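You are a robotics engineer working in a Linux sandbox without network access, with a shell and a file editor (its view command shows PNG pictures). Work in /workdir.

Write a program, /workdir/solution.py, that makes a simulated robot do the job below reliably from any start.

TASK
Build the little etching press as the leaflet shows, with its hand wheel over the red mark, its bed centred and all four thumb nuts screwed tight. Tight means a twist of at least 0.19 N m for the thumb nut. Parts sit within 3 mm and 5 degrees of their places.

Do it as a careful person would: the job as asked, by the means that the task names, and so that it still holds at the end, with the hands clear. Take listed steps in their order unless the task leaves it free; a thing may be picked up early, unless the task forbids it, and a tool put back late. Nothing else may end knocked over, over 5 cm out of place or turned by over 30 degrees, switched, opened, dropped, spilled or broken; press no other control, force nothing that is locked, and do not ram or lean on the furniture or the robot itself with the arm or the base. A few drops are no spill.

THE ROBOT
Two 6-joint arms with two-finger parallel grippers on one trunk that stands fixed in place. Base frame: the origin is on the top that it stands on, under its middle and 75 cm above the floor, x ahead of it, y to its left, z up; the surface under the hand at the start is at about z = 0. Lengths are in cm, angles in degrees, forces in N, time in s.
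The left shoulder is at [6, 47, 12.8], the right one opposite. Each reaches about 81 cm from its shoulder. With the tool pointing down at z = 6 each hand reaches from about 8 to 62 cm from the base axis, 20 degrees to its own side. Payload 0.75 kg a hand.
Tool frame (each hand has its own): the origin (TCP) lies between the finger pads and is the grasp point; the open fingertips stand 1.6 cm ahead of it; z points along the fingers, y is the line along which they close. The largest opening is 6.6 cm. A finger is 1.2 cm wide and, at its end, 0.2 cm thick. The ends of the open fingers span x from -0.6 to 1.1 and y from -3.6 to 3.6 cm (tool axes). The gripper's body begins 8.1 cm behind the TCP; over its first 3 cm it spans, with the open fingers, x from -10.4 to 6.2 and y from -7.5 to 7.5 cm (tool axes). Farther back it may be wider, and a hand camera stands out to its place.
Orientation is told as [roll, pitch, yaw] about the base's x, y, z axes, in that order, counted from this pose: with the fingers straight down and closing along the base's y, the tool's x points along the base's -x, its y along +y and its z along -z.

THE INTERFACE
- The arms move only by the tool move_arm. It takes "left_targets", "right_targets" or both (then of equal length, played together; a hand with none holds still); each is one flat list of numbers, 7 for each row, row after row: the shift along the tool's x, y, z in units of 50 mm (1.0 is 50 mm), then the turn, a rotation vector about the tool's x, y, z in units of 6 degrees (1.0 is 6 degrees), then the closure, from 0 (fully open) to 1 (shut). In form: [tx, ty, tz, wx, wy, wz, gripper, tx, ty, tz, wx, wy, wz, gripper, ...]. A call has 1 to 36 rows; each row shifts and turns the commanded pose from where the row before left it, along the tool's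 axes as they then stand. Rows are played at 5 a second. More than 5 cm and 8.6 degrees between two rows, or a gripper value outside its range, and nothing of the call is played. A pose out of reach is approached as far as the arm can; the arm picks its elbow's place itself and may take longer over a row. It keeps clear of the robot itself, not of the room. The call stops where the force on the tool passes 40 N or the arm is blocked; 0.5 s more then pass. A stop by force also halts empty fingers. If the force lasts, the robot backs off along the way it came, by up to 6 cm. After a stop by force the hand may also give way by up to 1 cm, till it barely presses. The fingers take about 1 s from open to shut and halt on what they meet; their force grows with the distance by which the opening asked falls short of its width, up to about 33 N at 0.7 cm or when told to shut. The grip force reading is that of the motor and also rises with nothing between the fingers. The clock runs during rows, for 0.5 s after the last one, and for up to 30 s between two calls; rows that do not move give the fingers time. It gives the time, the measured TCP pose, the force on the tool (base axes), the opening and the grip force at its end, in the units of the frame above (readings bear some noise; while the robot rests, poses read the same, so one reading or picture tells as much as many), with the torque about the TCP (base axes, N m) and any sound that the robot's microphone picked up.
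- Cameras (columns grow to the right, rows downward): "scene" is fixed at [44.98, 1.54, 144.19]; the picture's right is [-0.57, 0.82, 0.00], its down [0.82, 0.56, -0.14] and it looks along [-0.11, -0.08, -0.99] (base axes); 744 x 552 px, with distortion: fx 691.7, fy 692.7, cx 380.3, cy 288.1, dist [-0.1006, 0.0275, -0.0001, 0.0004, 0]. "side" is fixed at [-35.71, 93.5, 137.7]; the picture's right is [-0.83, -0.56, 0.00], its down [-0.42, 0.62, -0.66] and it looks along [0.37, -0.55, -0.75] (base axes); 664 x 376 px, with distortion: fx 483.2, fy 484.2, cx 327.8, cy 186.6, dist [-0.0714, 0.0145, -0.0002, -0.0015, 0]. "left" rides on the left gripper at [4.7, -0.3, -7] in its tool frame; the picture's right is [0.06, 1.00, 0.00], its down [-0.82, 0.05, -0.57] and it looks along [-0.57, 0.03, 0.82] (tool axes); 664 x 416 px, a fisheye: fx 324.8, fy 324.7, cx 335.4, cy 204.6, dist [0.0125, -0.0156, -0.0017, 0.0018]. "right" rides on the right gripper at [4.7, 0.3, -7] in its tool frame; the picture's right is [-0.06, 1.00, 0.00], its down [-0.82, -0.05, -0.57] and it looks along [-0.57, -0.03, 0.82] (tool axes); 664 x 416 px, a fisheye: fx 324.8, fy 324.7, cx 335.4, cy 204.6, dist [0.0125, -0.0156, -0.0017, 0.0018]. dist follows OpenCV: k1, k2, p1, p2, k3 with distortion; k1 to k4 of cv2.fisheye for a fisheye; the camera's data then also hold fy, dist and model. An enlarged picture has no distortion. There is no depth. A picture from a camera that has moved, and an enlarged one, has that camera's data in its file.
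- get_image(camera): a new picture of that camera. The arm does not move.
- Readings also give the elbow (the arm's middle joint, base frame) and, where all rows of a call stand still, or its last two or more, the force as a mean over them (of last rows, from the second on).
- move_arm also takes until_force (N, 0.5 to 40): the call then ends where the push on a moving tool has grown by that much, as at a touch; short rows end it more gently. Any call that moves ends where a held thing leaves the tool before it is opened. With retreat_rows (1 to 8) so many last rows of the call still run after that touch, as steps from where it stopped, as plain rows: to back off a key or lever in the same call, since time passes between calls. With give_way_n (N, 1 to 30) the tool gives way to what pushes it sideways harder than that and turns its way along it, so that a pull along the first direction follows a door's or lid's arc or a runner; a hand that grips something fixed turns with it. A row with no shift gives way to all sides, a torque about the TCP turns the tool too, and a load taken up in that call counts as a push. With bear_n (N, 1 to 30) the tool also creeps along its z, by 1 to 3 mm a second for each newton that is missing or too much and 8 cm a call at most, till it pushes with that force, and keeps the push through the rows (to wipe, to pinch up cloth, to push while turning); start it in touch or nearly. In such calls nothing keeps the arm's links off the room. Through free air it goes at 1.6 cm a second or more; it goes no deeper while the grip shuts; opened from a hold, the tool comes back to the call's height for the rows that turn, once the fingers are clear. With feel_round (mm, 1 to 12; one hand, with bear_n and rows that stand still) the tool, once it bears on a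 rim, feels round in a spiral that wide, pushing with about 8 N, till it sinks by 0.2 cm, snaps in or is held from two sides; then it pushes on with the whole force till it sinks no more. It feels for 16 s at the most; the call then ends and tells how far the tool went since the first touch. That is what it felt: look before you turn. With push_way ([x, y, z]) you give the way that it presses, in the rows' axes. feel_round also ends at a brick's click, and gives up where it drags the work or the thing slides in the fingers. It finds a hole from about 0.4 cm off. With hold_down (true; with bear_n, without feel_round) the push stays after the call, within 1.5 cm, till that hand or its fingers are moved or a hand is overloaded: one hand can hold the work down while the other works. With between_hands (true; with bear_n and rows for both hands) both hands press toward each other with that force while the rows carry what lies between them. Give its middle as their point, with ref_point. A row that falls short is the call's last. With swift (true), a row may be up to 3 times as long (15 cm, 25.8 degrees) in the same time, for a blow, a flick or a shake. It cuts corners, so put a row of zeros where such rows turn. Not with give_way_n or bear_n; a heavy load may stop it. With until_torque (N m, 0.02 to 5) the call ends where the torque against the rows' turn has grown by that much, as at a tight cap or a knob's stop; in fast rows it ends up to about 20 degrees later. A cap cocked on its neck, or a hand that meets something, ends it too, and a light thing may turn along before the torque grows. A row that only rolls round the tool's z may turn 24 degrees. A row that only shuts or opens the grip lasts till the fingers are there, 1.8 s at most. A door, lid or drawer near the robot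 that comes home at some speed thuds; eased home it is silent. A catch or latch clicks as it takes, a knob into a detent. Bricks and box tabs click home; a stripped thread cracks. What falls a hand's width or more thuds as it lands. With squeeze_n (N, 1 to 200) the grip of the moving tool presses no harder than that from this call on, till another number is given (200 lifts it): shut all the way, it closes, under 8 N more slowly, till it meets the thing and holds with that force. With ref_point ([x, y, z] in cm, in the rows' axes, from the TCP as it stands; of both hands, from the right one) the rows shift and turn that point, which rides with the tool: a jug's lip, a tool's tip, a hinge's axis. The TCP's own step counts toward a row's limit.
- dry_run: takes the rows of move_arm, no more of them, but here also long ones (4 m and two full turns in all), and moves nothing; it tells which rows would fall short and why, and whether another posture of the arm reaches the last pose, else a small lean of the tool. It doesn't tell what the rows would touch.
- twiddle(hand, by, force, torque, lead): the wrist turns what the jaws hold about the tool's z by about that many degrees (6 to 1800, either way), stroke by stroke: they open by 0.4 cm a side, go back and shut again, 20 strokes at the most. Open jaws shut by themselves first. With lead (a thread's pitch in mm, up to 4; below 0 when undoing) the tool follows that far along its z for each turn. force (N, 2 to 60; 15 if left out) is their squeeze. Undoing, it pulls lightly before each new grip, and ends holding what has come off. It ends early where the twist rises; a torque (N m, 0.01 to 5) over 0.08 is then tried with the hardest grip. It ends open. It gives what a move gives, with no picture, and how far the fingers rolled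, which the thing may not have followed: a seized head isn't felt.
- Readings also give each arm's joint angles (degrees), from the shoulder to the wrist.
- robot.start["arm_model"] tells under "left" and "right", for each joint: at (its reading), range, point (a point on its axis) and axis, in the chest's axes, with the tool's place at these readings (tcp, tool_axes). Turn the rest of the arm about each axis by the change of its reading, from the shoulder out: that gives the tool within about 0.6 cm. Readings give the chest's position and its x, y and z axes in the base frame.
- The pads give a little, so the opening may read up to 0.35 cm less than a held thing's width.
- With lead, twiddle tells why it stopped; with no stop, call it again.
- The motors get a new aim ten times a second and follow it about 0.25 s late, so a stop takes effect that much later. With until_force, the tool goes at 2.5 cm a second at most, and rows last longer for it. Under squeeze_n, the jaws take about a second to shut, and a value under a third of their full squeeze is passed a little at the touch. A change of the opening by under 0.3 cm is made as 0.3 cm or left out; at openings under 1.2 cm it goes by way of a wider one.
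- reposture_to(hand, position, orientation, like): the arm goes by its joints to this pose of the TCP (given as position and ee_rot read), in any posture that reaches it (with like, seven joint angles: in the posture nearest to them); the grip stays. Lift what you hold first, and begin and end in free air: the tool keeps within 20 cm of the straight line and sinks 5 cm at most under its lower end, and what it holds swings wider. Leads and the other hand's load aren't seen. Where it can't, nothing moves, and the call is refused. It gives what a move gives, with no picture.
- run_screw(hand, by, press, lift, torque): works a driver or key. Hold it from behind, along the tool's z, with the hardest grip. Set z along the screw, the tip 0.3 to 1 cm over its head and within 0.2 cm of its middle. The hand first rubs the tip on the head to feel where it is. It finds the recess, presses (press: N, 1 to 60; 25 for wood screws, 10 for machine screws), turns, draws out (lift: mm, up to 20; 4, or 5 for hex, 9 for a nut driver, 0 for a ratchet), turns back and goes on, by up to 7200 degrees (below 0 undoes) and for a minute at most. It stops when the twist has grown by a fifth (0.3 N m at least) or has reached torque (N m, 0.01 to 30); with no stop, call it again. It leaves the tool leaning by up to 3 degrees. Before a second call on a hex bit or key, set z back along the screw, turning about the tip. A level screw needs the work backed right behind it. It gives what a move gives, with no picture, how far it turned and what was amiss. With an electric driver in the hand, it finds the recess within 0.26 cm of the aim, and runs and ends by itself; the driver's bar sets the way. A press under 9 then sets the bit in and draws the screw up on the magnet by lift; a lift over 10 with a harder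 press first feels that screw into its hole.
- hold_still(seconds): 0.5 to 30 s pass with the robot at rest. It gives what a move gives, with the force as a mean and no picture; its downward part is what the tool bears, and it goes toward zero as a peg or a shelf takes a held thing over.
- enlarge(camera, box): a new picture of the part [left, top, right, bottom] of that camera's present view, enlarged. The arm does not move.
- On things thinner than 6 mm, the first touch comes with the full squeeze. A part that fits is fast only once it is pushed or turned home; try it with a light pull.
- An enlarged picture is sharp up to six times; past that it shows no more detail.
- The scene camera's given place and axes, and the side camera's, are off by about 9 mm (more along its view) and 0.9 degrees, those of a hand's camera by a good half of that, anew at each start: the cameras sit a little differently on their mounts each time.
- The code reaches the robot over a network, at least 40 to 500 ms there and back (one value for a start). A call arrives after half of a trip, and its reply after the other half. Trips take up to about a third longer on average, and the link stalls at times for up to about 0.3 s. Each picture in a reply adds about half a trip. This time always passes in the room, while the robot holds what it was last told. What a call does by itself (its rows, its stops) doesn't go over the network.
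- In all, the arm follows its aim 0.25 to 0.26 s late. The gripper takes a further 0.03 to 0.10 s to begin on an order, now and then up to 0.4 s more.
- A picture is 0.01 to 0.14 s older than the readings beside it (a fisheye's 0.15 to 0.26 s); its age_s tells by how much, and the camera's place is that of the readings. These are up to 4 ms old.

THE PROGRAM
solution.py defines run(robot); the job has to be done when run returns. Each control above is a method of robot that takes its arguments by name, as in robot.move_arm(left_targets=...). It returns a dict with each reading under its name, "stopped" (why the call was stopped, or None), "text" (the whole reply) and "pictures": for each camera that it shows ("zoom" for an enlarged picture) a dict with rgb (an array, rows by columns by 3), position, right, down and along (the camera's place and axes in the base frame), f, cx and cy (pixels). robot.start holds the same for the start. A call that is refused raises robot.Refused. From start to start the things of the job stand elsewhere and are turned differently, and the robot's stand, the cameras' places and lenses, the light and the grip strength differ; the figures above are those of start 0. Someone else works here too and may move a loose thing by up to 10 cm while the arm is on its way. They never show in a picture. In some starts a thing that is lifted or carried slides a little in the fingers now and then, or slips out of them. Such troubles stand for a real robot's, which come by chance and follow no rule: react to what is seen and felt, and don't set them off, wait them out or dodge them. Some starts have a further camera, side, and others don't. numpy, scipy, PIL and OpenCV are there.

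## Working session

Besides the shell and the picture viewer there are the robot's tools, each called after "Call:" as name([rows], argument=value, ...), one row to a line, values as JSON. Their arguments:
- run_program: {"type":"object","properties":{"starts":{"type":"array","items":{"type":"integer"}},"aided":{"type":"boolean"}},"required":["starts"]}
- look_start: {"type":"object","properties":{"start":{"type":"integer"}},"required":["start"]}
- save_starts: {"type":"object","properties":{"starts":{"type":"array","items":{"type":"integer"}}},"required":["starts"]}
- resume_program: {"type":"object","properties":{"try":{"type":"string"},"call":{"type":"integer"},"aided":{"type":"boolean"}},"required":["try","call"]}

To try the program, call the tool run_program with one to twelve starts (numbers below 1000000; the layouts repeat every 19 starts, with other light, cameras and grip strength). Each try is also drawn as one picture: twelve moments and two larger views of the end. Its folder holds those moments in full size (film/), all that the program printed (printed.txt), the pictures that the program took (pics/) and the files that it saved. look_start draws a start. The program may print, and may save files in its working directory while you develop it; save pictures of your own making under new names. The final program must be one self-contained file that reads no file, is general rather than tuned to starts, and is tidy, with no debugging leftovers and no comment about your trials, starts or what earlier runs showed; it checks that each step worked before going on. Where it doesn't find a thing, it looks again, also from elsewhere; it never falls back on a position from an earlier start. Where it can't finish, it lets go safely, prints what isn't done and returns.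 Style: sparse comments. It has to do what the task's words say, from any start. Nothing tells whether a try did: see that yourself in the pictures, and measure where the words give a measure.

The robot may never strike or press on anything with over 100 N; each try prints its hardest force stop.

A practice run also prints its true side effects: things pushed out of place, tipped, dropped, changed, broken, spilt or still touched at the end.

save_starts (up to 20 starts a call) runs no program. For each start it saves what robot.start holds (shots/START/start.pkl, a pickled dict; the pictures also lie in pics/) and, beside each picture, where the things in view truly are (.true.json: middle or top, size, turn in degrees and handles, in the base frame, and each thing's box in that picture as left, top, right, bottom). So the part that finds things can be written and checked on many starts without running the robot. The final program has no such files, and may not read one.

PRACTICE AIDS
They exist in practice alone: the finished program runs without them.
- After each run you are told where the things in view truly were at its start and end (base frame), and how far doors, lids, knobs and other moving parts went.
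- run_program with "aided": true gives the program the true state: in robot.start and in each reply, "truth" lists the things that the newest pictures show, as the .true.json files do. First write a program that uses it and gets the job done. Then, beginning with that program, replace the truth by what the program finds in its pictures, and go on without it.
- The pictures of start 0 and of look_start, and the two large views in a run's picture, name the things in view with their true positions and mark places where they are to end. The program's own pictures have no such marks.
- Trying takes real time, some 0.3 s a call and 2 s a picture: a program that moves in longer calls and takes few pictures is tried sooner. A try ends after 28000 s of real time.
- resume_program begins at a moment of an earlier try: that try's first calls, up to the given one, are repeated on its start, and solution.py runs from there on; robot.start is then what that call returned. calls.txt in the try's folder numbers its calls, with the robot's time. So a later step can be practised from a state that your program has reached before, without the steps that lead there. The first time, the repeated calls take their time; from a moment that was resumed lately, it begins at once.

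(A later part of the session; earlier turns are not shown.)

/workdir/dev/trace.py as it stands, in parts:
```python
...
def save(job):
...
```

```bash
cd /workdir; cat src/50_plan.py; cat dev/trace.py; cat dev/lg.sh
```

```text
# ---------------------------------------------------------------- free space

CRUISE = 14.5    # the hand and its load travel above this height


class Space:
    """What the arms have to keep clear of."""

    def __init__(self, arms):
        self.arms, self.things, self.B = arms, [], None
        self.outer, self.far = 59.5, 52.0
        self.table, self.mat, self.heights = np.ones(Chart.SIZE, bool), *np.zeros((2, *Chart.SIZE))
        stand = Shape().drum(O, 40 * Z, 5.0)
        for arm in arms:
            foot = arm.shoulder * [1, 1, 0]
            stand.drum(foot, foot + 0.6 * Z, 10.5).drum(foot, foot + 17 * Z, 7.8)
        self.stand, self.vacant = [(stand, frame())], []

    def placed(self, skip=()):
        base = [] if self.B is None else [(BASE.shape, self.B)]
        return base + [(thing.shape, thing.T) for thing in self.things if thing not in skip]

    def cradles(self):
        return self.vacant + [(thing.kind.cradle, thing.T) for thing in self.things if thing.cradled]

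    def take(self, thing):
        self.things.remove(thing)
        self.vacant += [(thing.kind.cradle, thing.T)] * thing.cradled
        thing.cradled = False

    def on_base(self, thing):
        return (np.abs((inv(self.B) @ thing.T)[:2, 3]) < [10, 7.5]).all()

    def press(self):
        """The base with the parts that are in their seats."""
        shape = Shape().include(BASE.shape)
        for thing in self.things:
            if thing.seated:
                shape.include(thing.shape, inv(self.B) @ thing.T)
        return shape

    def rebase(self, T):
        """Sets the base flat at T, with what is on it."""
        B = frame((*T[:2, 3], PLATE), rot(Z * heading(T[:3, 0])))
        for thing in filter(self.on_base, self.things):
            thing.T = B @ inv(self.B) @ thing.T
        self.B, self.heights = B, np.where(Chart.apart([(BASE.shape, B)]) == 0, PLATE, MAT * self.mat)

    def height(self, shape, poses):
        hull = shape.hull @ poses[..., :3, :3].swapaxes(-1, -2) + poses[..., None, :3, 3]
        return (hull[..., 2] - self.heights[Chart.cell(hull)]).min(-1)

    def room(self, arm, Q):
        """How much room the joint limits, the elbow, the forearm and the arm's foot leave; below 0 where there is none."""
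        Q = np.atleast_2d(Q)
        lo = np.maximum(arm.limits[0] + 3, [-180, -180, 17, -110, 18, -180])
        hi = np.minimum(arm.limits[1] - 3, [180, 180, 155, 110, 180, 180])
        waist, upper, fore = np.radians([Q[:, 0], Q[:, 1], Q[:, 1] + Q[:, 2]])
        out, up = arm.lengths[0] * np.cos(upper), arm.shoulder[2] - arm.lengths[0] * np.sin(upper)
        room = np.where(out < 0, self.outer - 7.5 - arm.side * (arm.shoulder[1] + out * np.sin(waist)), 9)
        posts = [] if self.B is None else [(apply(self.B, (x, y, POST_TOP)), 0.4) for x in (-3, 3) for y in (-5, 5)]
        for top, r in [(99 * Z, 5.0)] + posts:
            x, y, _ = top - arm.shoulder
            along, aside = x * np.cos(waist) + y * np.sin(waist) - out, y * np.cos(waist) - x * np.sin(waist)
            run = np.clip(along / np.maximum(np.cos(fore), 0.05), 0, arm.lengths[1])
            room = np.minimum(room, np.maximum(np.hypot(along - run * np.cos(fore), aside) - r, up - run * np.sin(fore) - top[2]) - 4)
        T = forward(np.nan_to_num(Q), arm.lengths)
        sideways, outward = np.einsum("nij,ni->jn", T[:, :2, 1:3], unit(T[:, :2, 3]))
        low = T[:, 2, 3] + arm.shoulder[2]
        needed = 11.1 + 5 * np.abs(sideways) + np.interp(outward, (-0.55, -0.3, 0.2), (0, 0.6, 8)) * np.interp(low, (4, 8), (1, 0.3))
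        room = np.minimum(room, np.maximum(2 * (norm(T[:, :2, 3]) - needed), low - 11))
        return np.nan_to_num(np.minimum(np.minimum(Q - lo, hi - Q).min(1) / 3, room), nan=-9)

    def clearance(self, shape, poses, skip=(), cap=1.5):
        """How far a shape at each of the poses stays from the things and from the edges of the work place."""
        poses = np.reshape(poses, (-1, 4, 4))
        points = np.concatenate([apply(T, other.skin) for other, T in self.stand + self.cradles() + self.placed(skip)])
        hull = shape.hull @ poses[:, :3, :3].transpose(0, 2, 1) + poses[:, None, :3, 3]
        points = points[((points > hull.min((0, 1)) - cap) & (points < hull.max((0, 1)) + cap)).all(1)]
        slope = (self.far + 0.7 * hull[..., 2] - hull[..., 0]) * 0.8
        clear = np.minimum(slope, self.outer - np.abs(hull[..., 1])).min(1).clip(max=cap)
        for i, T in enumerate(poses):
            near = points[((points > hull[i].min(0) - cap) & (points < hull[i].max(0) + cap)).all(1)]
            if len(near) and clear[i] > 0:
                clear[i] = min(clear[i], shape.distance(apply(inv(T), near), cap).min())
        return clear

    def spots(self, count=5):
        """Free places on the table that both arms reach."""
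        P = np.array([(x, y, 0.0) for x in np.arange(8, 40, 2) for y in np.arange(-24, 25, 3)])
        points = np.concatenate([apply(T, shape.skin) for shape, T in self.stand + self.cradles() + self.placed()])
        points = points[points[:, 2] < 5][:, :2]
        ring = Chart.cell(P[:, None] + circle(O, Z, 3.5, 12)[0])
        worth = np.array([min(norm(points - p[:2]).min(), 9) for p in P])
        worth -= 0.3 * np.max([norm(P - arm.shoulder) for arm in self.arms], 0)
        worth -= 99 * ((np.ptp(self.heights[ring], axis=1) > 0) | ~self.table[ring].all(1))
        found = []
        for _ in range(count):
            found.append(P[worth.argmax()] + Z * self.heights[Chart.cell(P[worth.argmax()])])
            worth -= 20 * (norm(P - found[-1]) < 4.5)
        return found

    def route(self, arm, shape, goal):
        """A path of joint angles to goal that goes up and over everything, or None."""
        a, b, _ = arm.lengths

        def polar(q):
            upper, fore = np.radians([q[1], q[1] + q[2]])
            return np.r_[q[0], a * np.cos(upper) + b * np.cos(fore), -a * np.sin(upper) - b * np.sin(fore), q[3], q[1] + q[2] + q[4], q[5]]

        def joints(P):
            elbow = np.arccos(np.clip((P[:, 1] ** 2 + P[:, 2] ** 2 - a * a - b * b) / (2 * a * b), -1, 1))
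            shoulder = np.degrees(-np.arctan2(P[:, 2], P[:, 1]) - np.arctan2(b * np.sin(elbow), a + b * np.cos(elbow)))
            return np.c_[P[:, 0], shoulder, np.degrees(elbow), P[:, 3], P[:, 4] - shoulder - np.degrees(elbow), P[:, 5]]

        def lowest(P):
            T = arm.body.poses(joints(P))
            return (T[:, 2, :3] @ shape.hull.T).min(1) + T[:, 2, 3]

        def raised(p, height, near=29):
            h = p[2] + max(height - lowest(p[None])[0], 0)
            p = np.r_[p[0], np.clip(p[1], near, np.sqrt((a + b - 1.2) ** 2 - h * h)), h, p[3:]]
            p[4] -= max(0, joints(p[None])[0, 4] - arm.limits[1, 4] + 6)
            return p

        def stray(p, by):
            return p + max(by, 0) * RNG.normal(size=6) * [12, 5, 0, 15, 15, 40]

        def spare(Q):
            poses = arm.body.poses(Q)
            return np.minimum(self.clearance(shape, poses), self.height(shape, poses))

        def path(*points):
            steps = [3 + int(norm(d * [0.6, 0.8, 0.8, 0.3, 0.3, 0.15])) for d in np.diff(points, axis=0)]
            return joints(np.concatenate([np.linspace(p, n, count)[1:] for p, n, count in zip(points, points[1:], steps)]))

        def free(Q, *ends):
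            ends = joints(np.array(ends))
            return self.room(arm, Q).min() > self.room(arm, ends).min(initial=0) - 0.5 and spare(Q).min() >= spare(ends).min(initial=1) - 0.15

        def exits(p):
            for i in range(70):
                end = raised(stray(p, (i - 3) / 30), CRUISE + 3 * (i // 2 % 2), max(29 - i // 4, 22))
                way = [p, np.r_[p[:2], p[2] + i % 2 * (end[2] - p[2]) / 2, p[3:]], end]
                if free(path(*way), p):
                    yield way

        first, last = polar(arm.q), polar(goal)
        near = norm(arm.body.poses(goal)[0, :3, 3] - arm.pose[:3, 3]) < 8
        if (near or lowest(np.linspace(first, last, 9)).min() > CRUISE) and free(path(first, last), first, last):
            return path(first, last)
        for i, out, back in zip(range(24), itertools.cycle(exits(first)), itertools.cycle(exits(last))):
            middle = [raised(stray((out[-1] + back[-1]) / 2, i / 20), CRUISE + RNG.uniform(0, 6))] * (i > 3)
            if free(path(out[-1], *middle, back[-1]), out[-1], back[-1]):
                return path(*out, *middle, *back[::-1])
        return None


# ---------------------------------------------------------------- grasps

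class Move:
    """One visit of a hand to a stop: the part's pose there, the tool's, and the opening to come or leave with."""

    def __init__(self, stop, arm, pose, tool, width, opening, up):
        self.stop, self.arm, self.pose, self.tool = stop, arm, pose, tool
        self.width, self.opening, self.up = width, opening, up
        self.hover = self.above(stop.lift)

    def above(self, height):
        return shifted(self.pose @ self.tool, self.up * height)


class Stop:
    """A place where a part is taken or left, with a cost for each of its poses there and each hold (arm and grasp)."""

    def __init__(self, plan, T, lift, thing=None, seat=None):
        self.plan, self.space, self.lift, self.thing, self.seat = plan, plan.space, lift, thing, seat
        if thing and thing.kind.small and abs(T[2, 2]) > 0.98:    # near an arm's foot only a grasp square to the arm fits
            out = min((T[:3, 3] - arm.body.foot[:3, 3] for arm in self.space.arms), key=norm)
            T = T @ frame(R=rot(Z * heading(out @ T[:3, :3])))
        self.poses, self.moves = T @ plan.kind.turns, {}
        tools = self.poses[:, None] @ plan.grasps
        self.ups = np.broadcast_to(Z, (*tools.shape[:2], 3))
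        if thing and not thing.cradled and not self.space.on_base(thing):
            self.ups = tools[..., :3, 2] / np.minimum(tools[..., 2, 2:3], -0.1)
        elif thing:
            self.ups = unit(Z - tools[..., :3, 1] * tools[..., 2, 1:2])
        hovers = tools.copy()
        hovers[..., :3, 3] += lift * self.ups
        lean = np.degrees(np.arccos(np.clip(-tools[..., 2, 2], -1, 1)))
        screwed = seat is not None and seat.kind is NUT
        ok = (lean < (8 if screwed else 58)) & (np.abs(tools[..., 2, 1]) < 0.25)
        cost = np.full((len(self.poses), 2, len(plan.grasps)), np.inf)
        for i, arm in enumerate(self.space.arms if ok.any() else ()):
            low, high = arm.body.joints(tools[ok]), arm.body.joints(hovers[ok])
            room = np.minimum(self.space.room(arm, low), self.space.room(arm, high))
            price = (lean[ok] / (18 if seat else 25)) ** 2 + (np.clip(48 - high[:, 2], 0, 99) / 18) ** 2 + np.interp(room, (0, 0.7, 3), (2, 0.7, 0))
            price += (high[:, 5] + 180) / 60 if screwed else 0
            price += 0.4 * ~alike(hovers[ok], arm.pose) * bool(seat or thing)
            price += sum(2.5 * alike(tools[ok], T) for other, T in plan.failures if other is arm)
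            cost[:, i][ok] = np.where(room > 0, price, np.inf)
        self.cost = cost.reshape(len(self.poses), -1)

    def move(self, hold):
        """The cheapest way to use a hold here, or None if a look at its way in has just made it dearer."""
        key = self.cost[:, hold].argmin(), hold
        if key not in self.moves:
            self.moves[key], more = self.weigh(*key)
            self.cost[key] += more
            if more > 0.05:
                return None
        return self.moves[key]

    def weigh(self, k, hold):
        space, plan = self.space, self.plan
        i, g = divmod(hold, len(plan.grasps))
        pose, width = self.poses[k], plan.widths[g]
        T, up = pose @ plan.grasps[g], self.ups[k, g]
        heights = np.r_[0.1, 0.35, 0.6, 0.9, 1.3, np.arange(2, self.lift + 0.5)]
        path = np.array([shifted(T, up * h) for h in heights])
        best = None, np.inf
        for margin in (0.8, 0.45) if self.thing else (0.45,):
            opening = round(min(width + 2 * margin, OPEN), 1)
            clear = space.clearance(hand_shape(opening), path, plan.things if self.seat else [self.thing])
            if self.seat:
                clear = np.minimum.accumulate(clear[::-1])[::-1][:5 if self.seat.threaded else 2]
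                prices = np.where(clear > 0.03, 1.2 * heights[:len(clear)] + 6 * np.clip(0.6 - clear, 0, 1) ** 2, np.inf)
                rise, price = heights[prices.argmin()], prices.min()
            else:
                lowest = space.height(plan.kind.shape, pose)
                rise = max(0, 0.12 + np.clip(lowest, -0.3, 0) - space.height(hand_shape(opening), T))
                price = 5 * rise + 4 * np.clip(0.9 - clear.min(), 0, 1) ** 2 + 0.5 * (margin < 0.5 and self.thing is not None)
                if rise > 0.5 or clear.min() < 0.03:
                    price = np.inf
                if not self.thing and (abs(lowest) > 0.05 or space.clearance(plan.kind.shape, pose)[0] < 1.4):
                    price = np.inf
            if price < best[1]:
                move = Move(self, space.arms[i], pose, plan.grasps[g], width, opening, up)
                move.rise = rise
                best = move, price
        return best


def alike(poses, T):
    return (norm(poses[..., :3, 3] - T[:3, 3]) < 2.5) & (np.sum(poses[..., :3, :3] * T[:3, :3], (-1, -2)) > 2.85)


class Plan:
    """The cheapest chain of grasps that takes a part to its seat, by way of the table to turn it or to change hands."""

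    RELAY = 4.0

    def __init__(self, space, seat, things, load, failures):
        self.space, self.kind, self.things, self.failures = space, seat.kind, things, failures
        self.grasps = np.array(self.kind.grasps + ([load.grasp] if load else []))
        self.widths = self.kind.widths + ([load.width] if load else [])
        self.held = (space.arms.index(load.arm) + 1) * len(self.grasps) - 1 if load else None
        self.stops = [Stop(self, space.B @ seat.T, seat.lift, seat=seat)]
        self.sources = [] if load else [Stop(self, thing.T, self.lift(thing), thing) for thing in things]
        self.moves, self.cost = self.search()
        if self.cost > self.RELAY + 1:
            self.stops += self.relays(self.kind.rests)
            self.moves, self.cost = self.search()

    def lift(self, thing):
        return max(5.5, self.space.on_base(thing) * (PLATE + POST_TOP + 1.4 - apply(thing.T, thing.shape.hull)[:, 2].min()))

    def relays(self, rests):
        return [Stop(self, self.kind.lying(rest, *spot, yaw), 5.0) for spot in self.space.spots()
                for rest in rests for yaw in self.kind.yaws(rest, 30)]

    def aside(self):
        """The cheapest way to lay the load on the table: flat if that can be done, else as it hangs."""
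        for rests in (self.kind.rests, [DOWN @ self.grasps[-1, :3, :3].T]):
            stops = self.relays(rests)
            while np.isfinite(costs := [stop.cost[:, self.held].min() for stop in stops]).any():
                if move := stops[np.argmin(costs)].move(self.held):
                    return move
        raise Stopped("no free place")

    def search(self):
        least = np.array([stop.cost.min(0) for stop in self.stops])
        while True:
            value = np.r_[0, np.full(len(least) - 1, np.inf)]
            for _ in range(5):
                onward = (least + value[:, None]).min(0)
                value[1:] = self.RELAY + (least[1:] + onward).min(1, initial=np.inf)
            if self.sources:
                totals = np.array([source.cost.min(0) + onward for source in self.sources])
                source, hold = np.unravel_index(totals.argmin(), totals.shape)
                total, moves = totals.min(), [(self.sources[source], hold)]
            else:
                hold, total, moves = self.held, onward[self.held], []
            if total > 60:
                return [], np.inf
            visited = []
            while 0 not in visited and len(visited) < 5:
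                visited.append((least[:, hold] + value).argmin())
                moves.append((self.stops[visited[-1]], hold))
                if visited[-1]:
                    hold = (least[visited[-1]] + onward).argmin()
                    moves.append((self.stops[visited[-1]], hold))
            moves = [stop.move(hold) for stop, hold in moves]
            if all(moves):
                return moves, total
            least[visited] = [self.stops[i].cost.min(0) for i in visited]
import pickle, time, traceback
np.set_printoptions(precision=2, suppress=True, linewidth=220)
class Dev: job = None; depth = 0; fits = []; n = 0; f = None; pics = 0; truth = {}
def log(*a):
    if Dev.f is None: Dev.f = open('log.txt', 'w')
    print(f"{Dev.job.link.last['clock'] if Dev.job else 0:6.0f} c{Dev.n}", ' ' * Dev.depth, *a, file=Dev.f, flush=True)
def pose_s(T): return f"{T[:3, 3]} yaw{heading(T[:3, 0]):.0f} tilt{angle(T[:3, 2], Z):.1f}"
_fit = Fit.__init__
def fit_init(self, *a, **k): _fit(self, *a, **k); Dev.fits.append(self)
Fit.__init__ = fit_init
import resource
LIMIT = 2900
_call = Link.call
def call(self, control, **k):
    if self.last['clock'] > LIMIT: raise SystemError('too long')
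    r = _call(self, control, **k); Dev.n += 1
    if r.get('stopped') or any('out of reach' in key for key in r): log('STOP', control, (r.get('stopped') or '')[:150], [(key, str(r[key])[:150]) for key in r if 'reach' in key])
    for t in r.get('truth') or []: Dev.truth.setdefault(t['name'], []).append((Dev.n, t))
    for key in r:
        if 'sound' in key or 'heard' in key: log('SOUND', r[key])
    return r
Link.call = call
def draw(v, fits):
    im = np.ascontiguousarray(v.rgb[..., ::-1]).copy()
    for f in fits:
        t = Trace(v, f.shape, f.T, f.T[:3, 3], f.others, f.x[-1] * f.SWELL)
        if len(t.uv) > 3:
            for u, o, s in zip(t.uv, *t.measure(3)): cv2.circle(im, tuple((u * 16).round().astype(int)), 20, (0, 255, 0) if s > .4 and abs(o) < 1 else (255, 0, 255), -1, cv2.LINE_AA, 4)
    return im
def pack(v): return dict(png=cv2.imencode('.png', v.rgb)[1], T=v.T, f=v.f, c=v.c, dist=v.dist, fisheye=v.fisheye, blind=[(s.hull[:, 1].__abs__().min() * 2, T) for s, T in v.blind])
def kind_of(shape): return ([k.name for k in KINDS + (BASE,) if k.shape is shape] + [k.name + '+' for k in KINDS if k.cradled and k.cradled.shape is shape] + ['notch' if shape is NOTCH else 'press'])[0]
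def report(tag, fits):
    best = {}
    for f in fits:
        if f.shape not in best or f.score > best[f.shape].score: best[f.shape] = f
    for s, f in best.items(): log(f'  fit {kind_of(s)} {f.score:.2f} n{f.count} d{gap(f.T, f.start)} s{f.x[-1] * 4:.0f} all', *[f'{g.score:.2f}' for g in fits if g.shape is s][:14])
    views = max((f.views for f in fits), key=len, default=[])
    if views:
        name = f'v{Dev.n:04d}_{tag}'
        cv2.imwrite(name + '.jpg', np.vstack([draw(v, best.values()) for v in views[:2]]))
        pickle.dump(dict(views=[pack(v) for v in views], fits=[dict(kind=kind_of(f.shape), T=f.T, start=f.start, score=f.score, others=[(kind_of(s), T) for s, T in f.others if any(k.shape is s for k in KINDS + (BASE,))]) for f in best.values()]), open(name + '.pkl', 'wb'))
def wrap(cls, name, before=None, after=None, fits=False):
    inner = getattr(cls, name)
    def outer(self, *a, **k):
        if before: log(name, before(self, *a, **k))
        n = len(Dev.fits); Dev.depth += 1
        try: r = inner(self, *a, **k)
        except Exception as e: log(name, 'RAISED', repr(e)); raise
        finally: Dev.depth -= 1
        if fits: report(name, Dev.fits[n:]); del Dev.fits[n:]
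        if after: log(name, '->', after(self, r, *a, **k))
        return r
    setattr(cls, name, outer)
NAMES = {'bearing block': BLOCK, 'lower press roller': LOWER, 'thin bed roller': THIN, 'spacer sleeve': SLEEVE, 'press bed': BED, 'top press roller': TOP, 'bridge bar': BAR, 'thumb nut': NUT}
def true(job, thing, T=None):
    T = thing.T if T is None else T; base = [(round(c[0] - 32.85) + 27.85, c[1] - 18.5) for k, v in Dev.truth.items() if k.startswith('lower') for c in [v[0][1]['centre']]]
    ts = [t for k, v in Dev.truth.items() if NAMES.get(k) is thing.kind for n, t in v if n > Dev.n - 3]
    if not ts or not base: return ''
    c = apply(T, (thing.shape.hull.min(0) + thing.shape.hull.max(0)) / 2); off = np.r_[job.space.B[:2, 3] - base[0], 0]
    t = min(ts, key=lambda t: norm(t['centre'] + off - c)); d = t['centre'] + off - c
    return f" TRUE {d.round(1)} t{t.get('tilt')}" if norm(d) < 4 else ''
def mv(m): return f"{m.arm.name} ({m.pose[0, 3]:.1f},{m.pose[1, 3]:.1f},{m.pose[2, 3]:.1f}) l{angle(m.hover[:3, 2], -Z):.0f} e{m.arm.body.joints(m.hover)[0, 2]:.0f} r{m.rise:.2f} o{m.opening}"
_job = Job.__init__
def job_init(self, robot):
    Dev.start = dict(robot.start, pictures={k: dict(v, rgb=np.zeros_like(v['rgb'])[:, :, :1].astype(np.uint8).copy()) for k, v in robot.start['pictures'].items() if k in ('left', 'right')})
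    _job(self, robot); Dev.job = self
Job.__init__ = job_init
def save(job):
    sp = job.space; Dev.fits.clear()
    d = dict(last={k: v for k, v in job.link.last.items() if k != 'pictures'}, start=Dev.start, n=Dev.n,
        arms=[dict(x=a.body.x, sightings=a.body.sightings, **{k: getattr(a, k) for k in ('closure', 'order', 'aim', 'way', 'bias')}) for a in job.arms],
        out=[a in job.out for a in job.arms], space={k: getattr(sp, k) for k in ('B', 'outer', 'far')}, table=np.packbits(sp.table), heights=np.round(sp.heights * 10).astype(np.uint8),
        things=[(t.kind.name, t.T, t.seated, t.cradled) for t in sp.things], cradles=[([k.name for k in KINDS if k.cradle is s][0], T) for s, T in sp.vacant], tight=[s.tight for s in job.seats],
        seats=[sp.things.index(s.thing) if s.thing else None for s in job.seats],
        load=job.load and (job.arms.index(job.load.arm), job.load.thing.kind.name, job.load.grasp, job.load.width))
    pickle.dump(d, open(f'ck{Dev.n:04d}.pkl', 'wb'))
def restore(robot, file):
    d = pickle.load(open(file, 'rb')); K = {k.name: k for k in KINDS}
    class Old: start = d['start']
    job = Job(Old); sp = job.space; Dev.start = d['start']; Dev.n = d['n']
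    job.link.robot = robot; job.link.last.update(d['last']); job.link.last.update({k: v for k, v in robot.start.items() if k != 'pictures'})
    for a, e in zip(job.arms, d['arms']): a.body.set(e.pop('x')); a.body.sightings = e.pop('sightings'); a.__dict__.update(e)
    job.out = {a for a, o in zip(job.arms, d['out']) if o}; sp.__dict__.update(d['space'])
    sp.table = np.unpackbits(d['table']).reshape(Chart.SIZE) > 0; sp.heights = d['heights'] / 10; sp.mat = sp.heights > 0
    for name, T, seated, *c in d['things']: sp.things.append(Thing(K[name], T, *c)); sp.things[-1].seated = seated
    sp.vacant = [(K[n].cradle, T) for n, T in d['cradles']]
    for s, t in zip(job.seats, d.get('tight', [])): s.tight = t
    for s, i in zip(job.seats, d['seats']): s.thing = None if i is None else sp.things[i]
    if d['load']: i, name, g, w = d['load']; job.load = Load(job.arms[i], Thing(K[name], frame()), g, w)
    return job
wrap(Job, 'fill', lambda s, seat: (save(s), f'======== {seat.kind.name} {seat.T[:3, 3]} cpu{time.process_time():.0f} MB{resource.getrusage(0).ru_maxrss >> 10}')[1])
wrap(Job, 'calibrate', None, lambda s, r, arm: f'{arm.name} {len(r)} views x {arm.body.x} B {pose_s(s.space.B)}')
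wrap(Job, 'spot_base', None, lambda s, r, v: (Dev.fits.clear(), r and f'{r.score:.2f} n{r.count}')[1])
wrap(Job, 'measure', None, lambda s, r, arm, t, p: f'{t.kind.name} {r[1] - (t.kind is NUT) * NUT_SEAT * Z} yaw {heading(t.T[:3, 0]) % 30:.0f}', True)
wrap(Job, 'tighten', lambda s, seat: (save(s), '-------- tighten')[1])
wrap(Job, 'centre_bed', lambda s: (save(s), '-------- bed')[1])
wrap(Job, 'set_aside', lambda s: 'ASIDE')
wrap(Job, 'finish', lambda s: '')
wrap(Arm, 'roll', None, lambda s, r, by, *a, **k: f'{by:.0f} {r} j6 {s.q[5]:.1f} w {s.read("grip_width")} F {s.read("wrist_force")} {s.read("ft_torque")}')
wrap(Job, 'survey', None, lambda s, r, *a, **k: len(r))
wrap(Job, 'search', lambda s, kind, near=None: f'SEARCH {kind.name} {near}')
wrap(Job, 'back_off', lambda s, arm: f'BACK {arm.name}')
wrap(Job, 'go'); wrap(Job, 'sides', lambda s, t: 'SIDES'); wrap(Job, 'release', lambda s, m: '')
wrap(Job, 'refind', None, lambda s, r, arm, t: pose_s(t.T) + true(s, t), True)
wrap(Job, 'inspect', None, lambda s, r: f'{r is not None} held {inv(s.load.grasp)[:3, 3]} w{s.load.arm.read("grip_width")}', True)
wrap(Space, 'rebase', lambda s, T: f'REBASE {pose_s(T)}')
wrap(Job, 'base_seen', None, lambda s, r, arm, v: gap(r @ s.space.B @ frame(10 * Z), s.space.B @ frame(10 * Z)), True)
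wrap(Job, 'check_seat', lambda s: setattr(Dev, 'thing', s.fitted) or '', lambda s, r: f'{"SEATED" if Dev.thing.seated else "NOT SEATED"} {(inv(s.space.B) @ Dev.thing.T)[:3, 3] - s.seat.T[:3, 3]}' + true(s, Dev.thing), True)
wrap(Job, 'pick', lambda s, m: mv(m), lambda s, r, m: f'{"ok" if s.load else "MISSED"} w{m.arm.read("grip_width")}')
wrap(Job, 'put_down', lambda s, m: mv(m))
wrap(Job, 'insert', lambda s, m: mv(m), lambda s, r, m: 'in' if s.fitted else 'BLOCKED')
wrap(Arm, 'lower', None, lambda s, r, *a: 'ok' if r else 'CAUGHT')
wrap(Arm, 'glide', None, lambda s, r, T, *a, **k: f'z{T[2, 3]:.2f} miss {gap(T, s.pose)} F{np.array(s.read("wrist_force"))}')
wrap(Plan, '__init__', None, lambda s, r, *a: f'plan {s.cost:.1f} ' + ' | '.join(mv(m) for m in s.moves))
_find = Chart.find
def find(self, kind, count, area, heights, known, hint=None):
    n = len(Dev.fits); r = _find(self, kind, count, area, heights, known, hint)
    if hint is None:
        rest = max([f.score for f in Dev.fits[n:] if all(norm(f.T[:2, 3] - g.T[:2, 3]) > 2 for g in r)] + [0])
        log('find', kind.name, f'next {rest:.2f}', *[f'| {f.worth:.2f} {pose_s(f.T)}' for f in r]); del Dev.fits[n:]
        im = self.rgb[..., ::-1].astype(np.uint8).copy(); im[~area] //= 3
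        for m, c in ((heights > 0, (255, 0, 0)), (self.apart(list(known) + [(kind.shape, f.T) for f in r]) == 0, (0, 0, 255))): cv2.drawContours(im, cv2.findContours(m.astype(np.uint8), cv2.RETR_LIST, cv2.CHAIN_APPROX_NONE)[0], -1, c, 1)
        cv2.imwrite(f'chart{Dev.n:04d}.jpg', im[::-1, ::-1])
    return r
Chart.find = find
_run = run
RESUME = None
def resumed(robot):
    job = restore(robot, RESUME)
    try:
        for seat in job.seats:
            job.seat = seat
            if not seat.thing: job.fill(seat); fresh = True
            else: fresh = False
            if seat.kind is NUT and not seat.tight: job.tighten(seat)
            if seat.kind is BED and fresh or seat is job.seats[-1]: job.centre_bed()
    except (Unfinished, Stopped) as e: log('UNFINISHED', e); print('UNFINISHED', e)
    job.finish()
def run(robot):
    try: (resumed if RESUME else _run)(robot)
    except Exception: log(traceback.format_exc()); print('CRASH', traceback.format_exc()[-600:])
    log('END', time.process_time())
#!/bin/bash
# lg.sh run from to [all]
f=/workdir/runs/$1/log.txt
if [ -z "$4" ]; then pat="glide ->\|lower -> ok\|roll ->\|base_seen ->\|fit base\|spot_base"; else pat="XXXX"; fi
awk -v a=$2 -v b=$3 '{c=substr($2,2)+0; if (c>=a && c<=b) print}' $f | grep -v "$pat" | sed 's/__init__ -> //; s/stopped in //; s/  */ /g' | cut -c1-${W:-175}
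```

```bash
cd /workdir; for r in runs/020*; do echo "$r: $(tail -1 $r/log.txt | cut -c1-40) CAUGHT $(grep -c CAUGHT $r/log.txt) BLOCKED $(grep -c BLOCKED $r/log.txt) MISSED $(grep -c MISSED $r/log.txt) SEARCH $(grep -c SEARCH $r/log.txt) NOTSEATED $(grep -c 'NOT SEATED' $r/log.txt) STOP $(grep ' STOP ' $r/log.txt | grep -vc 'torque grew') REBASE $(grep -c REBASE $r/log.txt) SOUND $(grep -c SOUND $r/log.txt) ASIDE $(grep -c ASIDE $r/log.txt)"; done; grep -h SOUND runs/020*/log.txt | cut -c1-150 | head -20; grep REBASE runs/020*/log.txt | cut -c1-150
```

```text
runs/020_start10:   1774 c1179  END 113.537132062 CAUGHT 7 BLOCKED 5 MISSED 0 SEARCH 0 NOTSEATED 0 STOP 0 REBASE 2 SOUND 0 ASIDE 0
runs/020_start11:   1021 c556  END 79.065825805 CAUGHT 1 BLOCKED 0 MISSED 0 SEARCH 3 NOTSEATED 0 STOP 2 REBASE 2 SOUND 1 ASIDE 0
runs/020_start12:   1701 c1175  END 129.960491078 CAUGHT 2 BLOCKED 0 MISSED 0 SEARCH 1 NOTSEATED 0 STOP 1 REBASE 3 SOUND 1 ASIDE 0
runs/020_start21:   1806 c1268  END 132.028998971 CAUGHT 5 BLOCKED 3 MISSED 0 SEARCH 1 NOTSEATED 0 STOP 1 REBASE 7 SOUND 0 ASIDE 0
runs/020_start22:   2341 c1297  END 155.3516705 CAUGHT 6 BLOCKED 0 MISSED 0 SEARCH 1 NOTSEATED 2 STOP 0 REBASE 5 SOUND 0 ASIDE 0
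runs/020_start32:   1853 c1235  END 120.362788566 CAUGHT 5 BLOCKED 2 MISSED 0 SEARCH 0 NOTSEATED 1 STOP 0 REBASE 2 SOUND 0 ASIDE 0
runs/020_start36:   2095 c1399  END 208.779114886 CAUGHT 4 BLOCKED 1 MISSED 0 SEARCH 6 NOTSEATED 0 STOP 0 REBASE 2 SOUND 0 ASIDE 0
runs/020_start44:   1897 c1173  END 128.587495498 CAUGHT 3 BLOCKED 0 MISSED 0 SEARCH 1 NOTSEATED 0 STOP 1 REBASE 4 SOUND 0 ASIDE 0
runs/020_start7:   1971 c1224  END 134.243504207 CAUGHT 8 BLOCKED 1 MISSED 0 SEARCH 1 NOTSEATED 0 STOP 1 REBASE 4 SOUND 0 ASIDE 0
runs/020_start8:   1817 c1202  END 128.269233488 CAUGHT 3 BLOCKED 0 MISSED 0 SEARCH 2 NOTSEATED 0 STOP 1 REBASE 2 SOUND 0 ASIDE 0
   518 c280    SOUND thud
  1082 c728    SOUND thud
runs/020_start10/log.txt:    10 c8   rebase REBASE [32.09 -1.45  3.2 ] yaw2 tilt0.9
runs/020_start10/log.txt:   162 c103  rebase REBASE [32.59 -1.79  2.  ] yaw-0 tilt0.0
runs/020_start11/log.txt:    12 c8   rebase REBASE [32.05 -5.57  1.78] yaw-7 tilt4.4
runs/020_start11/log.txt:   186 c103  rebase REBASE [33.46 -7.37  2.  ] yaw-1 tilt0.0
runs/020_start12/log.txt:    10 c8   rebase REBASE [33.32 -1.44  2.16] yaw-1 tilt1.0
runs/020_start12/log.txt:   151 c103  rebase REBASE [32.52 -1.24  2.  ] yaw0 tilt0.0
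runs/020_start12/log.txt:  1228 c836     rebase REBASE [32.35 -0.97  2.13] yaw-0 tilt0.2
runs/020_start21/log.txt:    10 c8   rebase REBASE [32.74 -0.37  2.13] yaw-3 tilt2.1
runs/020_start21/log.txt:   159 c102  rebase REBASE [32.59 -1.83  2.  ] yaw-1 tilt0.0
runs/020_start21/log.txt:  1297 c902     rebase REBASE [32.47 -1.75  2.06] yaw-1 tilt0.3
runs/020_start21/log.txt:  1440 c1018     rebase REBASE [32.39 -2.04  1.99] yaw-2 tilt0.2
runs/020_start21/log.txt:  1512 c1060     rebase REBASE [32.47 -3.38  2.  ] yaw-9 tilt0.0
runs/020_start21/log.txt:  1684 c1189     rebase REBASE [32.4  -3.19  2.03] yaw-8 tilt0.1
runs/020_start21/log.txt:  1789 c1259     rebase REBASE [32.28 -2.97  2.05] yaw-8 tilt0.2
runs/020_start22/log.txt:    12 c8   rebase REBASE [33.92 -1.87  1.31] yaw3 tilt3.4
runs/020_start22/log.txt:   193 c102  rebase REBASE [32.06 -0.81  2.  ] yaw1 tilt0.0
runs/020_start22/log.txt:  1715 c946     rebase REBASE [31.89 -0.59  2.02] yaw1 tilt0.1
runs/020_start22/log.txt:  2141 c1187     rebase REBASE [31.77 -0.4   2.02] yaw2 tilt0.1
runs/020_start22/log.txt:  2243 c1247     rebase REBASE [31.75 -0.26  2.01] yaw2 tilt0.2
runs/020_start32/log.txt:    11 c8   rebase REBASE [28.33 -1.89  1.87] yaw-3 tilt0.8
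runs/020_start32/log.txt:   178 c104  rebase REBASE [28.09 -1.5   2.  ] yaw-0 tilt0.0
runs/020_start36/log.txt:    10 c8   rebase REBASE [32.72 -7.83  2.22] yaw-2 tilt1.1
runs/020_start36/log.txt:   155 c102  rebase REBASE [32.43 -6.35  2.  ] yaw0 tilt0.0
runs/020_start44/log.txt:    11 c8   rebase REBASE [32.64 -3.69  1.59] yaw-1 tilt3.4
runs/020_start44/log.txt:   172 c103  rebase REBASE [33.91 -1.23  2.  ] yaw-0 tilt0.0
runs/020_start44/log.txt:  1374 c847     rebase REBASE [33.79 -0.99  2.01] yaw-0 tilt0.2
runs/020_start44/log.txt:  1590 c989     rebase REBASE [33.68 -1.14  1.95] yaw-1 tilt0.2
runs/020_start7/log.txt:    11 c8   rebase REBASE [34.74 -2.93  2.37] yaw-5 tilt2.9
runs/020_start7/log.txt:   183 c103  rebase REBASE [32.42 -0.88  2.  ] yaw1 tilt0.0
runs/020_start7/log.txt:  1596 c991     rebase REBASE [32.41 -1.12  1.96] yaw-1 tilt0.2
runs/020_start7/log.txt:  1663 c1032     rebase REBASE [32.38 -1.25  2.  ] yaw-1 tilt0.1
runs/020_start8/log.txt:     9 c8   rebase REBASE [32.64 -6.67  1.28] yaw-1 tilt1.8
runs/020_start8/log.txt:   161 c100  rebase REBASE [33.16 -6.56  2.  ] yaw-0 tilt0.0
```

```bash
cd /workdir; W=190 dev/lg.sh 020_start21 880 1100 all | grep -v "fit base\|fit thumb\|lower -> ok" | cut -c1-170 | head -150
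```

```text
 1256 c880 glide -> z12.71 miss [ 0.01 -0.07 -0.09 -0.11 0.06 -0.27] F[ 0.7 -0.7 -0.9]
 1264 c882 roll -> 175 True j6 26.3 w 2.24 F [3.4, -5.0, 0.7] [0.03, 0.04, 0.06]
 1268 c884 roll -> -176 True j6 -148.7 w 3.84 F [1.1, -2.4, -1.2] [0.0, 0.04, -0.05]
 1269 c887 base_seen -> [-0.08 0.1 0. 0.15 0.14 0.04]
 1269 c887 measure -> thumb nut [-3.03 5.04 0.09] yaw 14
 1270 c888 glide -> z12.67 miss [ 0. 0.14 0.36 -0.12 -0.12 -0.64] F[-1.3 2.3 0.1]
 1271 c889 glide -> z12.67 miss [ 0.08 -0.02 0.03 -0.33 -0.12 -0.26] F[ 0.1 -0.4 -2. ]
 1280 c891 roll -> 175 True j6 26.4 w 2.24 F [2.2, -5.8, -1.0] [-0.2, -0.01, 0.05]
 1283 c893 roll -> -177 True j6 -148.9 w 3.84 F [0.1, -1.5, -0.2] [-0.01, -0.05, -0.01]
 1291 c899 spot_base -> None
 1297 c902 spot_base -> 0.53 n964
 1297 c902 rebase REBASE [32.47 -1.75 2.06] yaw-1 tilt0.3
 1297 c902 base_seen -> [-0.01 0.03 -0.02 0.04 0.03 0.04]
 1297 c902 measure -> thumb nut [-3.01 5.03 0.06] yaw 13
 1299 c903 back_off BACK left
 1302 c906 back_off BACK left
 1308 c912 base_seen -> [-0.01 0.03 -0.01 0.04 0.08 -0.01]
 1308 c912 measure -> thumb nut [-3.02 5.02 0.04] yaw 13
 1309 c913 glide -> z12.59 miss [ 0.07 -0.02 0.11 -0.13 -0.17 0.26] F[-0.6 0.5 0.9]
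 1318 c915 STOP move_arm row 31 (left hand): the torque grew by the amount asked; the commanded pose is now the measured one []
 1318 c915 roll -> 175 False j6 -0.9 w 2.24 F [-0.2, 0.6, -0.8] [0.0, 0.03, -0.09]
 1319 c917 roll -> 3 True j6 1.2 w 2.24 F [-0.5, 0.7, -0.8] [0.02, -0.06, 0.33]
 1320 c918 roll -> 3 True j6 4.1 w 2.24 F [-2.0, 0.3, -1.1] [0.01, -0.04, 0.37]
 1323 c920 roll -> -155 True j6 -149.2 w 3.76 F [-2.0, 2.8, -1.5] [-0.01, -0.03, 0.0]
 1324 c923 base_seen -> [-0.01 0.04 -0.01 -0.02 0.06 0.07]
 1324 c923 measure -> thumb nut [-3.02 5.02 -0. ] yaw 8
 1324 c923 back_off BACK left
 1327 c925 fill ======== thumb nut [ 3. -5. 10.05] cpu108 MB303
 1327 c925 plan 1.4 right (48.1,-33.4,1.6) l0 e77 r0.00 o4.0 | right (35.4,-6.8,12.1) l0 e51 r0.10 o3.3
 1335 c931 refind -> [ 48.06 -33.29 1.63] yaw12 tilt0.0 TRUE [0.2 0.1 0.1] t0
 1335 c931 plan 1.0 right (48.1,-33.3,1.6) l0 e77 r0.00 o4.0 | right (35.4,-6.8,12.1) l0 e51 r0.10 o3.3
 1335 c931 pick right (48.1,-33.3,1.6) l0 e77 r0.00 o4.0
 1338 c933 glide -> z4.58 miss [-0.15 0.16 -0.21 -0.01 0.08 0.54] F[0.2 0.2 0.8]
 1339 c934 glide -> z4.58 miss [-0.03 0.09 -0.04 0.01 -0.02 0.13] F[0.9 0.4 2.1]
 1340 c935 glide -> z2.73 miss [ 0.1 -0.09 0.04 -0.03 -0.04 -0.14] F[ 1.2 -0.2 1.2]
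 1343 c937 glide -> z8.23 miss [-0.19 -0.03 -0.25 -0.03 0.26 -0.82] F[-0.6 0.6 -3. ]
 1343 c937 pick -> ok w2.36
 1343 c937 plan 0.9 right (35.4,-6.8,12.1) l0 e51 r0.10 o3.3
 1352 c941 inspect -> True held [0.28 0.02 0.81] w2.36
 1352 c941 base_seen -> [ 0.02 -0. -0.01 0.03 -0.04 0.05]
 1352 c941 plan 0.5 right (35.4,-6.8,12.1) l0 e51 r0.10 o3.3
 1352 c941 insert right (35.4,-6.8,12.1) l0 e51 r0.10 o3.3
 1353 c942 glide -> z14.39 miss [-0.04 -0.09 -0.35 -0.35 0.42 -0.01] F[3.5 4.3 0.1]
 1354 c943 glide -> z14.39 miss [ 0.23 0.04 0.11 -0.01 -0.3 0.09] F[ 1. 1.9 -1. ]
 1355 c944 glide -> z14.39 miss [-0.1 0.03 -0.2 0.09 0.47 0. ] F[-3.2 -3.6 -1.9]
 1355 c945 glide -> z14.39 miss [ 0.01 0.02 0.3 -0.23 -0.34 -0.02] F[1.1 1.1 1.2]
 1356 c946 glide -> z14.39 miss [-0.15 0.13 -0.14 0.23 0.07 0.01] F[-1.5 -3.7 -2.1]
 1357 c947 glide -> z14.39 miss [ 0.08 -0.02 -0.08 -0.2 -0.19 0.09] F[3. 3.9 0.4]
 1358 c948 glide -> z12.96 miss [-0.02 -0.05 0.14 0.05 -0.03 0.02] F[ 0.1 -0.3 3.8]
 1358 c948 release 
 1361 c950 glide -> z15.45 miss [ 0.03 0.17 -0.28 -0.32 0.51 -0.07] F[ 0.2 0.3 -0.7]
 1361 c950 insert -> in
 1361 c950 check_seat 
 1361 c950 sides SIDES
 1363 c954 base_seen -> [-0.01 0.01 0. 0.03 -0.01 0. ]
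 1363 c954 check_seat -> SEATED [0. 0. 0.] TRUE [-0.1 0.1 -0.1] t0
 1363 c954 tighten -------- tighten
 1366 c956 roll -> 9 True j6 -150.8 w 3.76 F [1.6, 2.6, -0.1] [-0.05, 0.0, 0.03]
 1367 c959 base_seen -> [ 0.02 0.02 -0.01 0.02 -0.03 -0.06]
 1367 c959 measure -> thumb nut [ 3.02 -5.01 0.75] yaw 30
 1368 c960 glide -> z13.29 miss [ 0.12 0.09 0.63 0.57 -0.55 0.45] F[0.3 0.7 0.4]
 1369 c961 glide -> z13.29 miss [-0.09 -0.14 -0.22 -0.22 0.09 -0.14] F[ 0.8 1. -1.7]
 1370 c962 glide -> z13.29 miss [-0.05 0.05 -0.14 -0.11 0.37 0.35] F[3.5 3.4 0.6]
 1374 c964 roll -> 285 True j6 136.6 w 2.24 F [3.5, 3.6, -7.8] [-0.02, -0.19, 0.03]
 1379 c966 roll -> -287 True j6 -149.0 w 3.84 F [2.9, 3.4, -0.2] [0.0, 0.0, -0.05]
 1380 c969 base_seen -> [-0.01 0.04 -0.01 0.04 0.01 -0.04]
 1380 c969 measure -> thumb nut [ 3.04 -5. 0.67] yaw 16
 1381 c970 glide -> z13.21 miss [ 0.14 -0.09 0.06 0.1 -0.45 -0.74] F[-3.1 -4.4 -1.5]
 1382 c971 glide -> z13.21 miss [ 0.01 0.09 0.02 0.06 0.2 -0.26] F[3.8 5.1 0.1]
 1386 c973 roll -> 285 True j6 136.6 w 2.24 F [2.6, 5.8, -2.2] [-0.04, 0.02, 0.05]
 1390 c975 roll -> -287 True j6 -149.1 w 3.84 F [1.0, 2.4, -0.1] [-0.02, 0.03, 0.01]
 1391 c978 base_seen -> [-0.01 0.02 -0.01 0.03 0. -0. ]
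 1391 c978 measure -> thumb nut [ 3.04 -5.01 0.58] yaw 15
 1392 c979 glide -> z13.11 miss [-0.11 -0.13 0.33 0.41 -0.43 -0.64] F[-2.6 -5.1 -1. ]
 1393 c980 glide -> z13.11 miss [ 0.01 -0.01 0.07 -0.09 0.03 -0.26] F[3.2 4.7 0.1]
 1397 c982 roll -> 285 True j6 136.5 w 2.24 F [6.2, 7.3, -3.6] [-0.02, 0.02, 0.04]
 1402 c984 roll -> -287 True j6 -148.9 w 3.84 F [2.7, 3.2, -0.1] [-0.03, -0.02, -0.05]
 1403 c987 base_seen -> [-0.01 0.02 -0. 0. 0.03 -0.06]
 1403 c987 measure -> thumb nut [ 3.03 -5. 0.48] yaw 16
 1404 c988 glide -> z13.03 miss [ 0.07 -0.17 0.26 0.04 -0.04 -0.87] F[-3.2 -3.7 -0.2]
 1405 c989 glide -> z13.03 miss [ 0.1 0.16 0.22 0.76 -0.49 -0.34] F[ 2. 1.6 -0.8]
 1405 c990 glide -> z13.03 miss [-0.18 -0.01 -0.26 -0.43 0.33 0.13] F[ 2.1 2.9 -0.4]
 1406 c991 glide -> z13.03 miss [-0.09 0.1 -0.01 -0.22 0.09 0.13] F[0.3 0. 0.8]
 1410 c993 roll -> 285 True j6 136.9 w 2.24 F [-1.4, -2.5, 4.2] [0.08, -0.19, 0.05]
 1414 c995 roll -> -287 True j6 -148.9 w 3.84 F [0.1, -0.3, 0.1] [0.01, 0.02, -0.03]
 1416 c998 base_seen -> [-0.01 0. -0.01 -0.01 0.02 -0.01]
 1416 c998 measure -> thumb nut [ 3.03 -5.01 0.38] yaw 16
 1417 c999 glide -> z12.92 miss [-0.13 -0.17 -0.72 -0.69 0.44 -0.16] F[ 0.3 -0.4 -2.2]
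 1418 c1000 glide -> z12.92 miss [ 0.22 0.1 0.43 0.07 -0.12 -0.19] F[1. 0.9 1.3]
 1418 c1001 glide -> z12.92 miss [-0.03 -0.2 -0.23 0.13 0.02 -0.14] F[-3. -4.1 -0.8]
 1419 c1002 glide -> z12.92 miss [ 0.03 0.04 -0.01 -0. 0.07 0.03] F[2.8 4.6 0.4]
 1423 c1004 roll -> 285 True j6 136.5 w 2.24 F [4.2, 7.3, -1.7] [0.0, -0.06, 0.03]
 1428 c1006 roll -> -287 True j6 -149.0 w 3.84 F [1.4, 2.2, -0.1] [-0.05, -0.02, -0.03]
 1429 c1009 base_seen -> [-0.03 -0. -0.01 -0. 0.04 0.01]
 1429 c1009 measure -> thumb nut [ 3.03 -5.01 0.28] yaw 16
 1430 c1010 glide -> z12.82 miss [-0.18 -0.16 0.16 -0.09 0.01 -0.57] F[-2.2 -3.7 -1.8]
 1431 c1011 glide -> z12.82 miss [ 0.05 0.09 -0.01 0.33 -0.23 -0.06] F[ 3.2 4. -0.1]
 1435 c1013 roll -> 285 True j6 136.4 w 2.24 F [-0.5, -3.5, -0.7] [0.09, -0.07, 0.08]
 1439 c1015 roll -> -287 True j6 -149.5 w 3.84 F [0.3, 0.0, -0.4] [0.01, 0.02, -0.03]
 1440 c1018 rebase REBASE [32.39 -2.04 1.99] yaw-2 tilt0.2
 1440 c1018 fit press 0.48 n1097 d[-0.09 -0.3 -0.01 -0.12 0.19 -1.46] s-1 all 0.48
 1440 c1018 base_seen -> [ 0.02 0.01 0.01 -0.01 0.01 -0.09]
 1440 c1018 measure -> thumb nut [ 3.03 -5.02 0.2 ] yaw 16
 1442 c1019 glide -> z12.76 miss [-0.02 -0.32 0.05 -0.35 0.12 -0.7 ] F[ 3.6 4.6 -0.4]
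 1443 c1020 glide -> z12.76 miss [-0.03 0.1 0.05 0.13 0.02 0.21] F[ 3. 3.4 -0.4]
 1452 c1022 roll -> 175 True j6 27.0 w 2.24 F [5.8, 8.1, -0.6] [0.15, -0.25, -0.02]
 1455 c1024 roll -> -177 True j6 -149.1 w 3.84 F [2.4, 3.3, 0.9] [-0.03, -0.05, -0.06]
 1456 c1027 base_seen -> [ 0. -0.03 -0.02 -0.09 -0.02 -0.06]
 1456 c1027 measure -> thumb nut [ 3.02 -5.03 0.11] yaw 5
 1457 c1028 glide -> z12.64 miss [-0.19 -0.09 0.09 0.18 0.13 -0.39] F[-2.7 -3.5 0.1]
 1458 c1029 glide -> z12.64 miss [ 0.14 0.02 -0.12 -0.41 0.01 0.09] F[3.9 2.6 0.4]
 1459 c1030 glide -> z12.64 miss [-0.04 -0.01 0.07 0.22 0.05 0.11] F[-2.3 -5.1 -2.1]
 1468 c1032 roll -> 175 True j6 26.9 w 2.24 F [-3.0, -4.2, 0.2] [0.15, 0.11, 0.05]
 1471 c1034 roll -> -177 True j6 -149.3 w 3.84 F [0.8, -0.3, -0.3] [0.02, 0.02, -0.06]
 1472 c1037 base_seen -> [ 0.02 -0.03 0. -0.02 -0.01 -0.07]
 1472 c1037 measure -> thumb nut [ 3.02 -5. 0.06] yaw 8
 1474 c1038 glide -> z12.61 miss [ 0.2 0.24 -0.15 0.17 -0.1 -0.59] F[2. 4.1 0.4]
 1474 c1039 glide -> z12.61 miss [-0.08 0.03 -0.1 0.09 0.1 -0.09] F[-1.8 -4.2 -1.8]
 1483 c1041 roll -> 175 True j6 26.8 w 2.24 F [-4.9, -5.1, -0.8] [0.16, 0.04, 0.04]
 1486 c1043 roll -> -177 True j6 -148.9 w 3.84 F [-0.8, -0.9, 1.1] [-0.02, 0.02, -0.04]
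 1488 c1046 base_seen -> [ 0.04 -0.02 -0.02 -0.03 -0.04 -0.09]
 1488 c1046 measure -> thumb nut [ 3.02 -5. -0.01] yaw 10
 1489 c1047 glide -> z12.53 miss [ 0.1 0.12 0. 0.02 -0.27 -0.5 ] F[2.4 4.4 0.5]
 1500 c1049 STOP move_arm row 26 (right hand): the held thing left the tool; the commanded pose is now the measured one []
 1500 c1049 roll RAISED Stopped('row 26 (right hand): the held thing left the tool; the commanded pose is now the measured one')
 1502 c1051 back_off BACK right
 1504 c1054 back_off BACK right
 1512 c1060 rebase REBASE [32.47 -3.38 2. ] yaw-9 tilt0.0
 1512 c1060 fit press 0.50 n1155 d[ 0.08 -1.34 -0. 0.03 0.03 -6.84] s-1 all 0.50
 1512 c1060 base_seen -> [ 0.01 -0.01 0.01 0.05 0. 0.03]
 1512 c1060 measure -> thumb nut [ 3.02 -5. -0. ] yaw 10
 1513 c1061 back_off BACK right
 1516 c1064 back_off BACK right
 1519 c1070 base_seen -> [-0. -0. 0. 0.06 -0.01 0.03]
 1519 c1070 measure -> thumb nut [ 3.02 -5. -0. ] yaw 10
 1521 c1071 glide -> z12.54 miss [ 0.03 0.09 0.24 0.03 -0.04 0.43] F[0.8 0.9 1.5]
 1522 c1072 glide -> z12.54 miss [-0.05 -0.01 0.04 -0.01 0.05 0.24] F[-2.5 -3.4 -0.9]
 1525 c1074 STOP move_arm row 7 (right hand): the torque grew by the amount asked; the commanded pose is now the measured one []
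 1525 c1074 roll -> 175 False j6 -121.9 w 2.24 F [0.2, 1.2, 0.9] [-0.05, 0.01, -0.27]
 1527 c1076 roll -> 3 True j6 -119.9 w 2.24 F [-0.3, -1.0, -1.8] [-0.04, 0.02, 0.35]
 1528 c1077 roll -> 3 True j6 -117.1 w 2.24 F [-0.9, -2.0, -2.8] [-0.01, -0.02, 0.35]
 1529 c1078 roll -> 3 True j6 -113.9 w 2.24 F [1.8, -0.1, -0.9] [-0.03, 0.07, 0.38]
 1531 c1080 roll -> -37 True j6 -148.8 w 3.84 F [0.8, 1.3, 0.8] [-0.02, 0.04, -0.05]
 1532 c1083 base_seen -> [ 0.01 0.02 0.01 0.08 -0.02 0.02]
 1532 c1083 measure -> thumb nut [ 3.03 -5. 0. ] yaw 29
 1532 c1083 back_off BACK right
 1534 c1085 fill ======== thumb nut [ 3. 5. 10.05] cpu114 MB303
 1534 c1085 plan 6.6 right (9.9,-28.7,0.9) l9 e126 r0.00 o4.0 | right (14.0,0.0,0.8) l9 e67 r0.00 o3.3 | left (14.0,0.0,0.8) l0 e71 r0.00 o3.3 | left (36.2,1.1,12.1) l0 e
 1542 c1090 search SEARCH thumb nut [ 9.87 -28.74 0. ]
 1551 c1097 survey -> 2
```

```bash
cd /workdir; ls runs/020_start21 | grep -v "^v0\|^v1\|^ck\|^chart" ; ls runs/020_start21/film | head -20; cat runs/020_start21/printed.txt | head; python3 -c "
from PIL import Image
import glob
for f in glob.glob('runs/020_start21/*.png')+glob.glob('runs/020_start21/film/*'): print(f, Image.open(f).size)"
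```

```text
calls.txt
film
film.png
log.txt
pics
printed.txt
solution.py
00_0s.png
01_51s.png
02_92s.png
03_158s.png
04_289s.png
05_452s.png
06_621s.png
07_859s.png
08_1056s.png
09_1306s.png
10_1529s.png
11_1807s.png
runs/020_start21/film.png (1280, 1000)
runs/020_start21/film/08_1056s.png (640, 400)
runs/020_start21/film/07_859s.png (640, 400)
runs/020_start21/film/03_158s.png (640, 400)
runs/020_start21/film/10_1529s.png (640, 400)
runs/020_start21/film/01_51s.png (640, 400)
runs/020_start21/film/11_1807s.png (640, 400)
runs/020_start21/film/05_452s.png (640, 400)
runs/020_start21/film/09_1306s.png (640, 400)
runs/020_start21/film/04_289s.png (640, 400)
runs/020_start21/film/00_0s.png (640, 400)
runs/020_start21/film/02_92s.png (640, 400)
runs/020_start21/film/06_621s.png (640, 400)
```

```bash
cd /workdir; python3 -c "
from PIL import Image
im=Image.open('runs/020_start21/film.png').crop((0,600,1280,1000)); im.resize((1600,500),Image.LANCZOS).save('pics/end21.png')"
```

```text
(no output)
```

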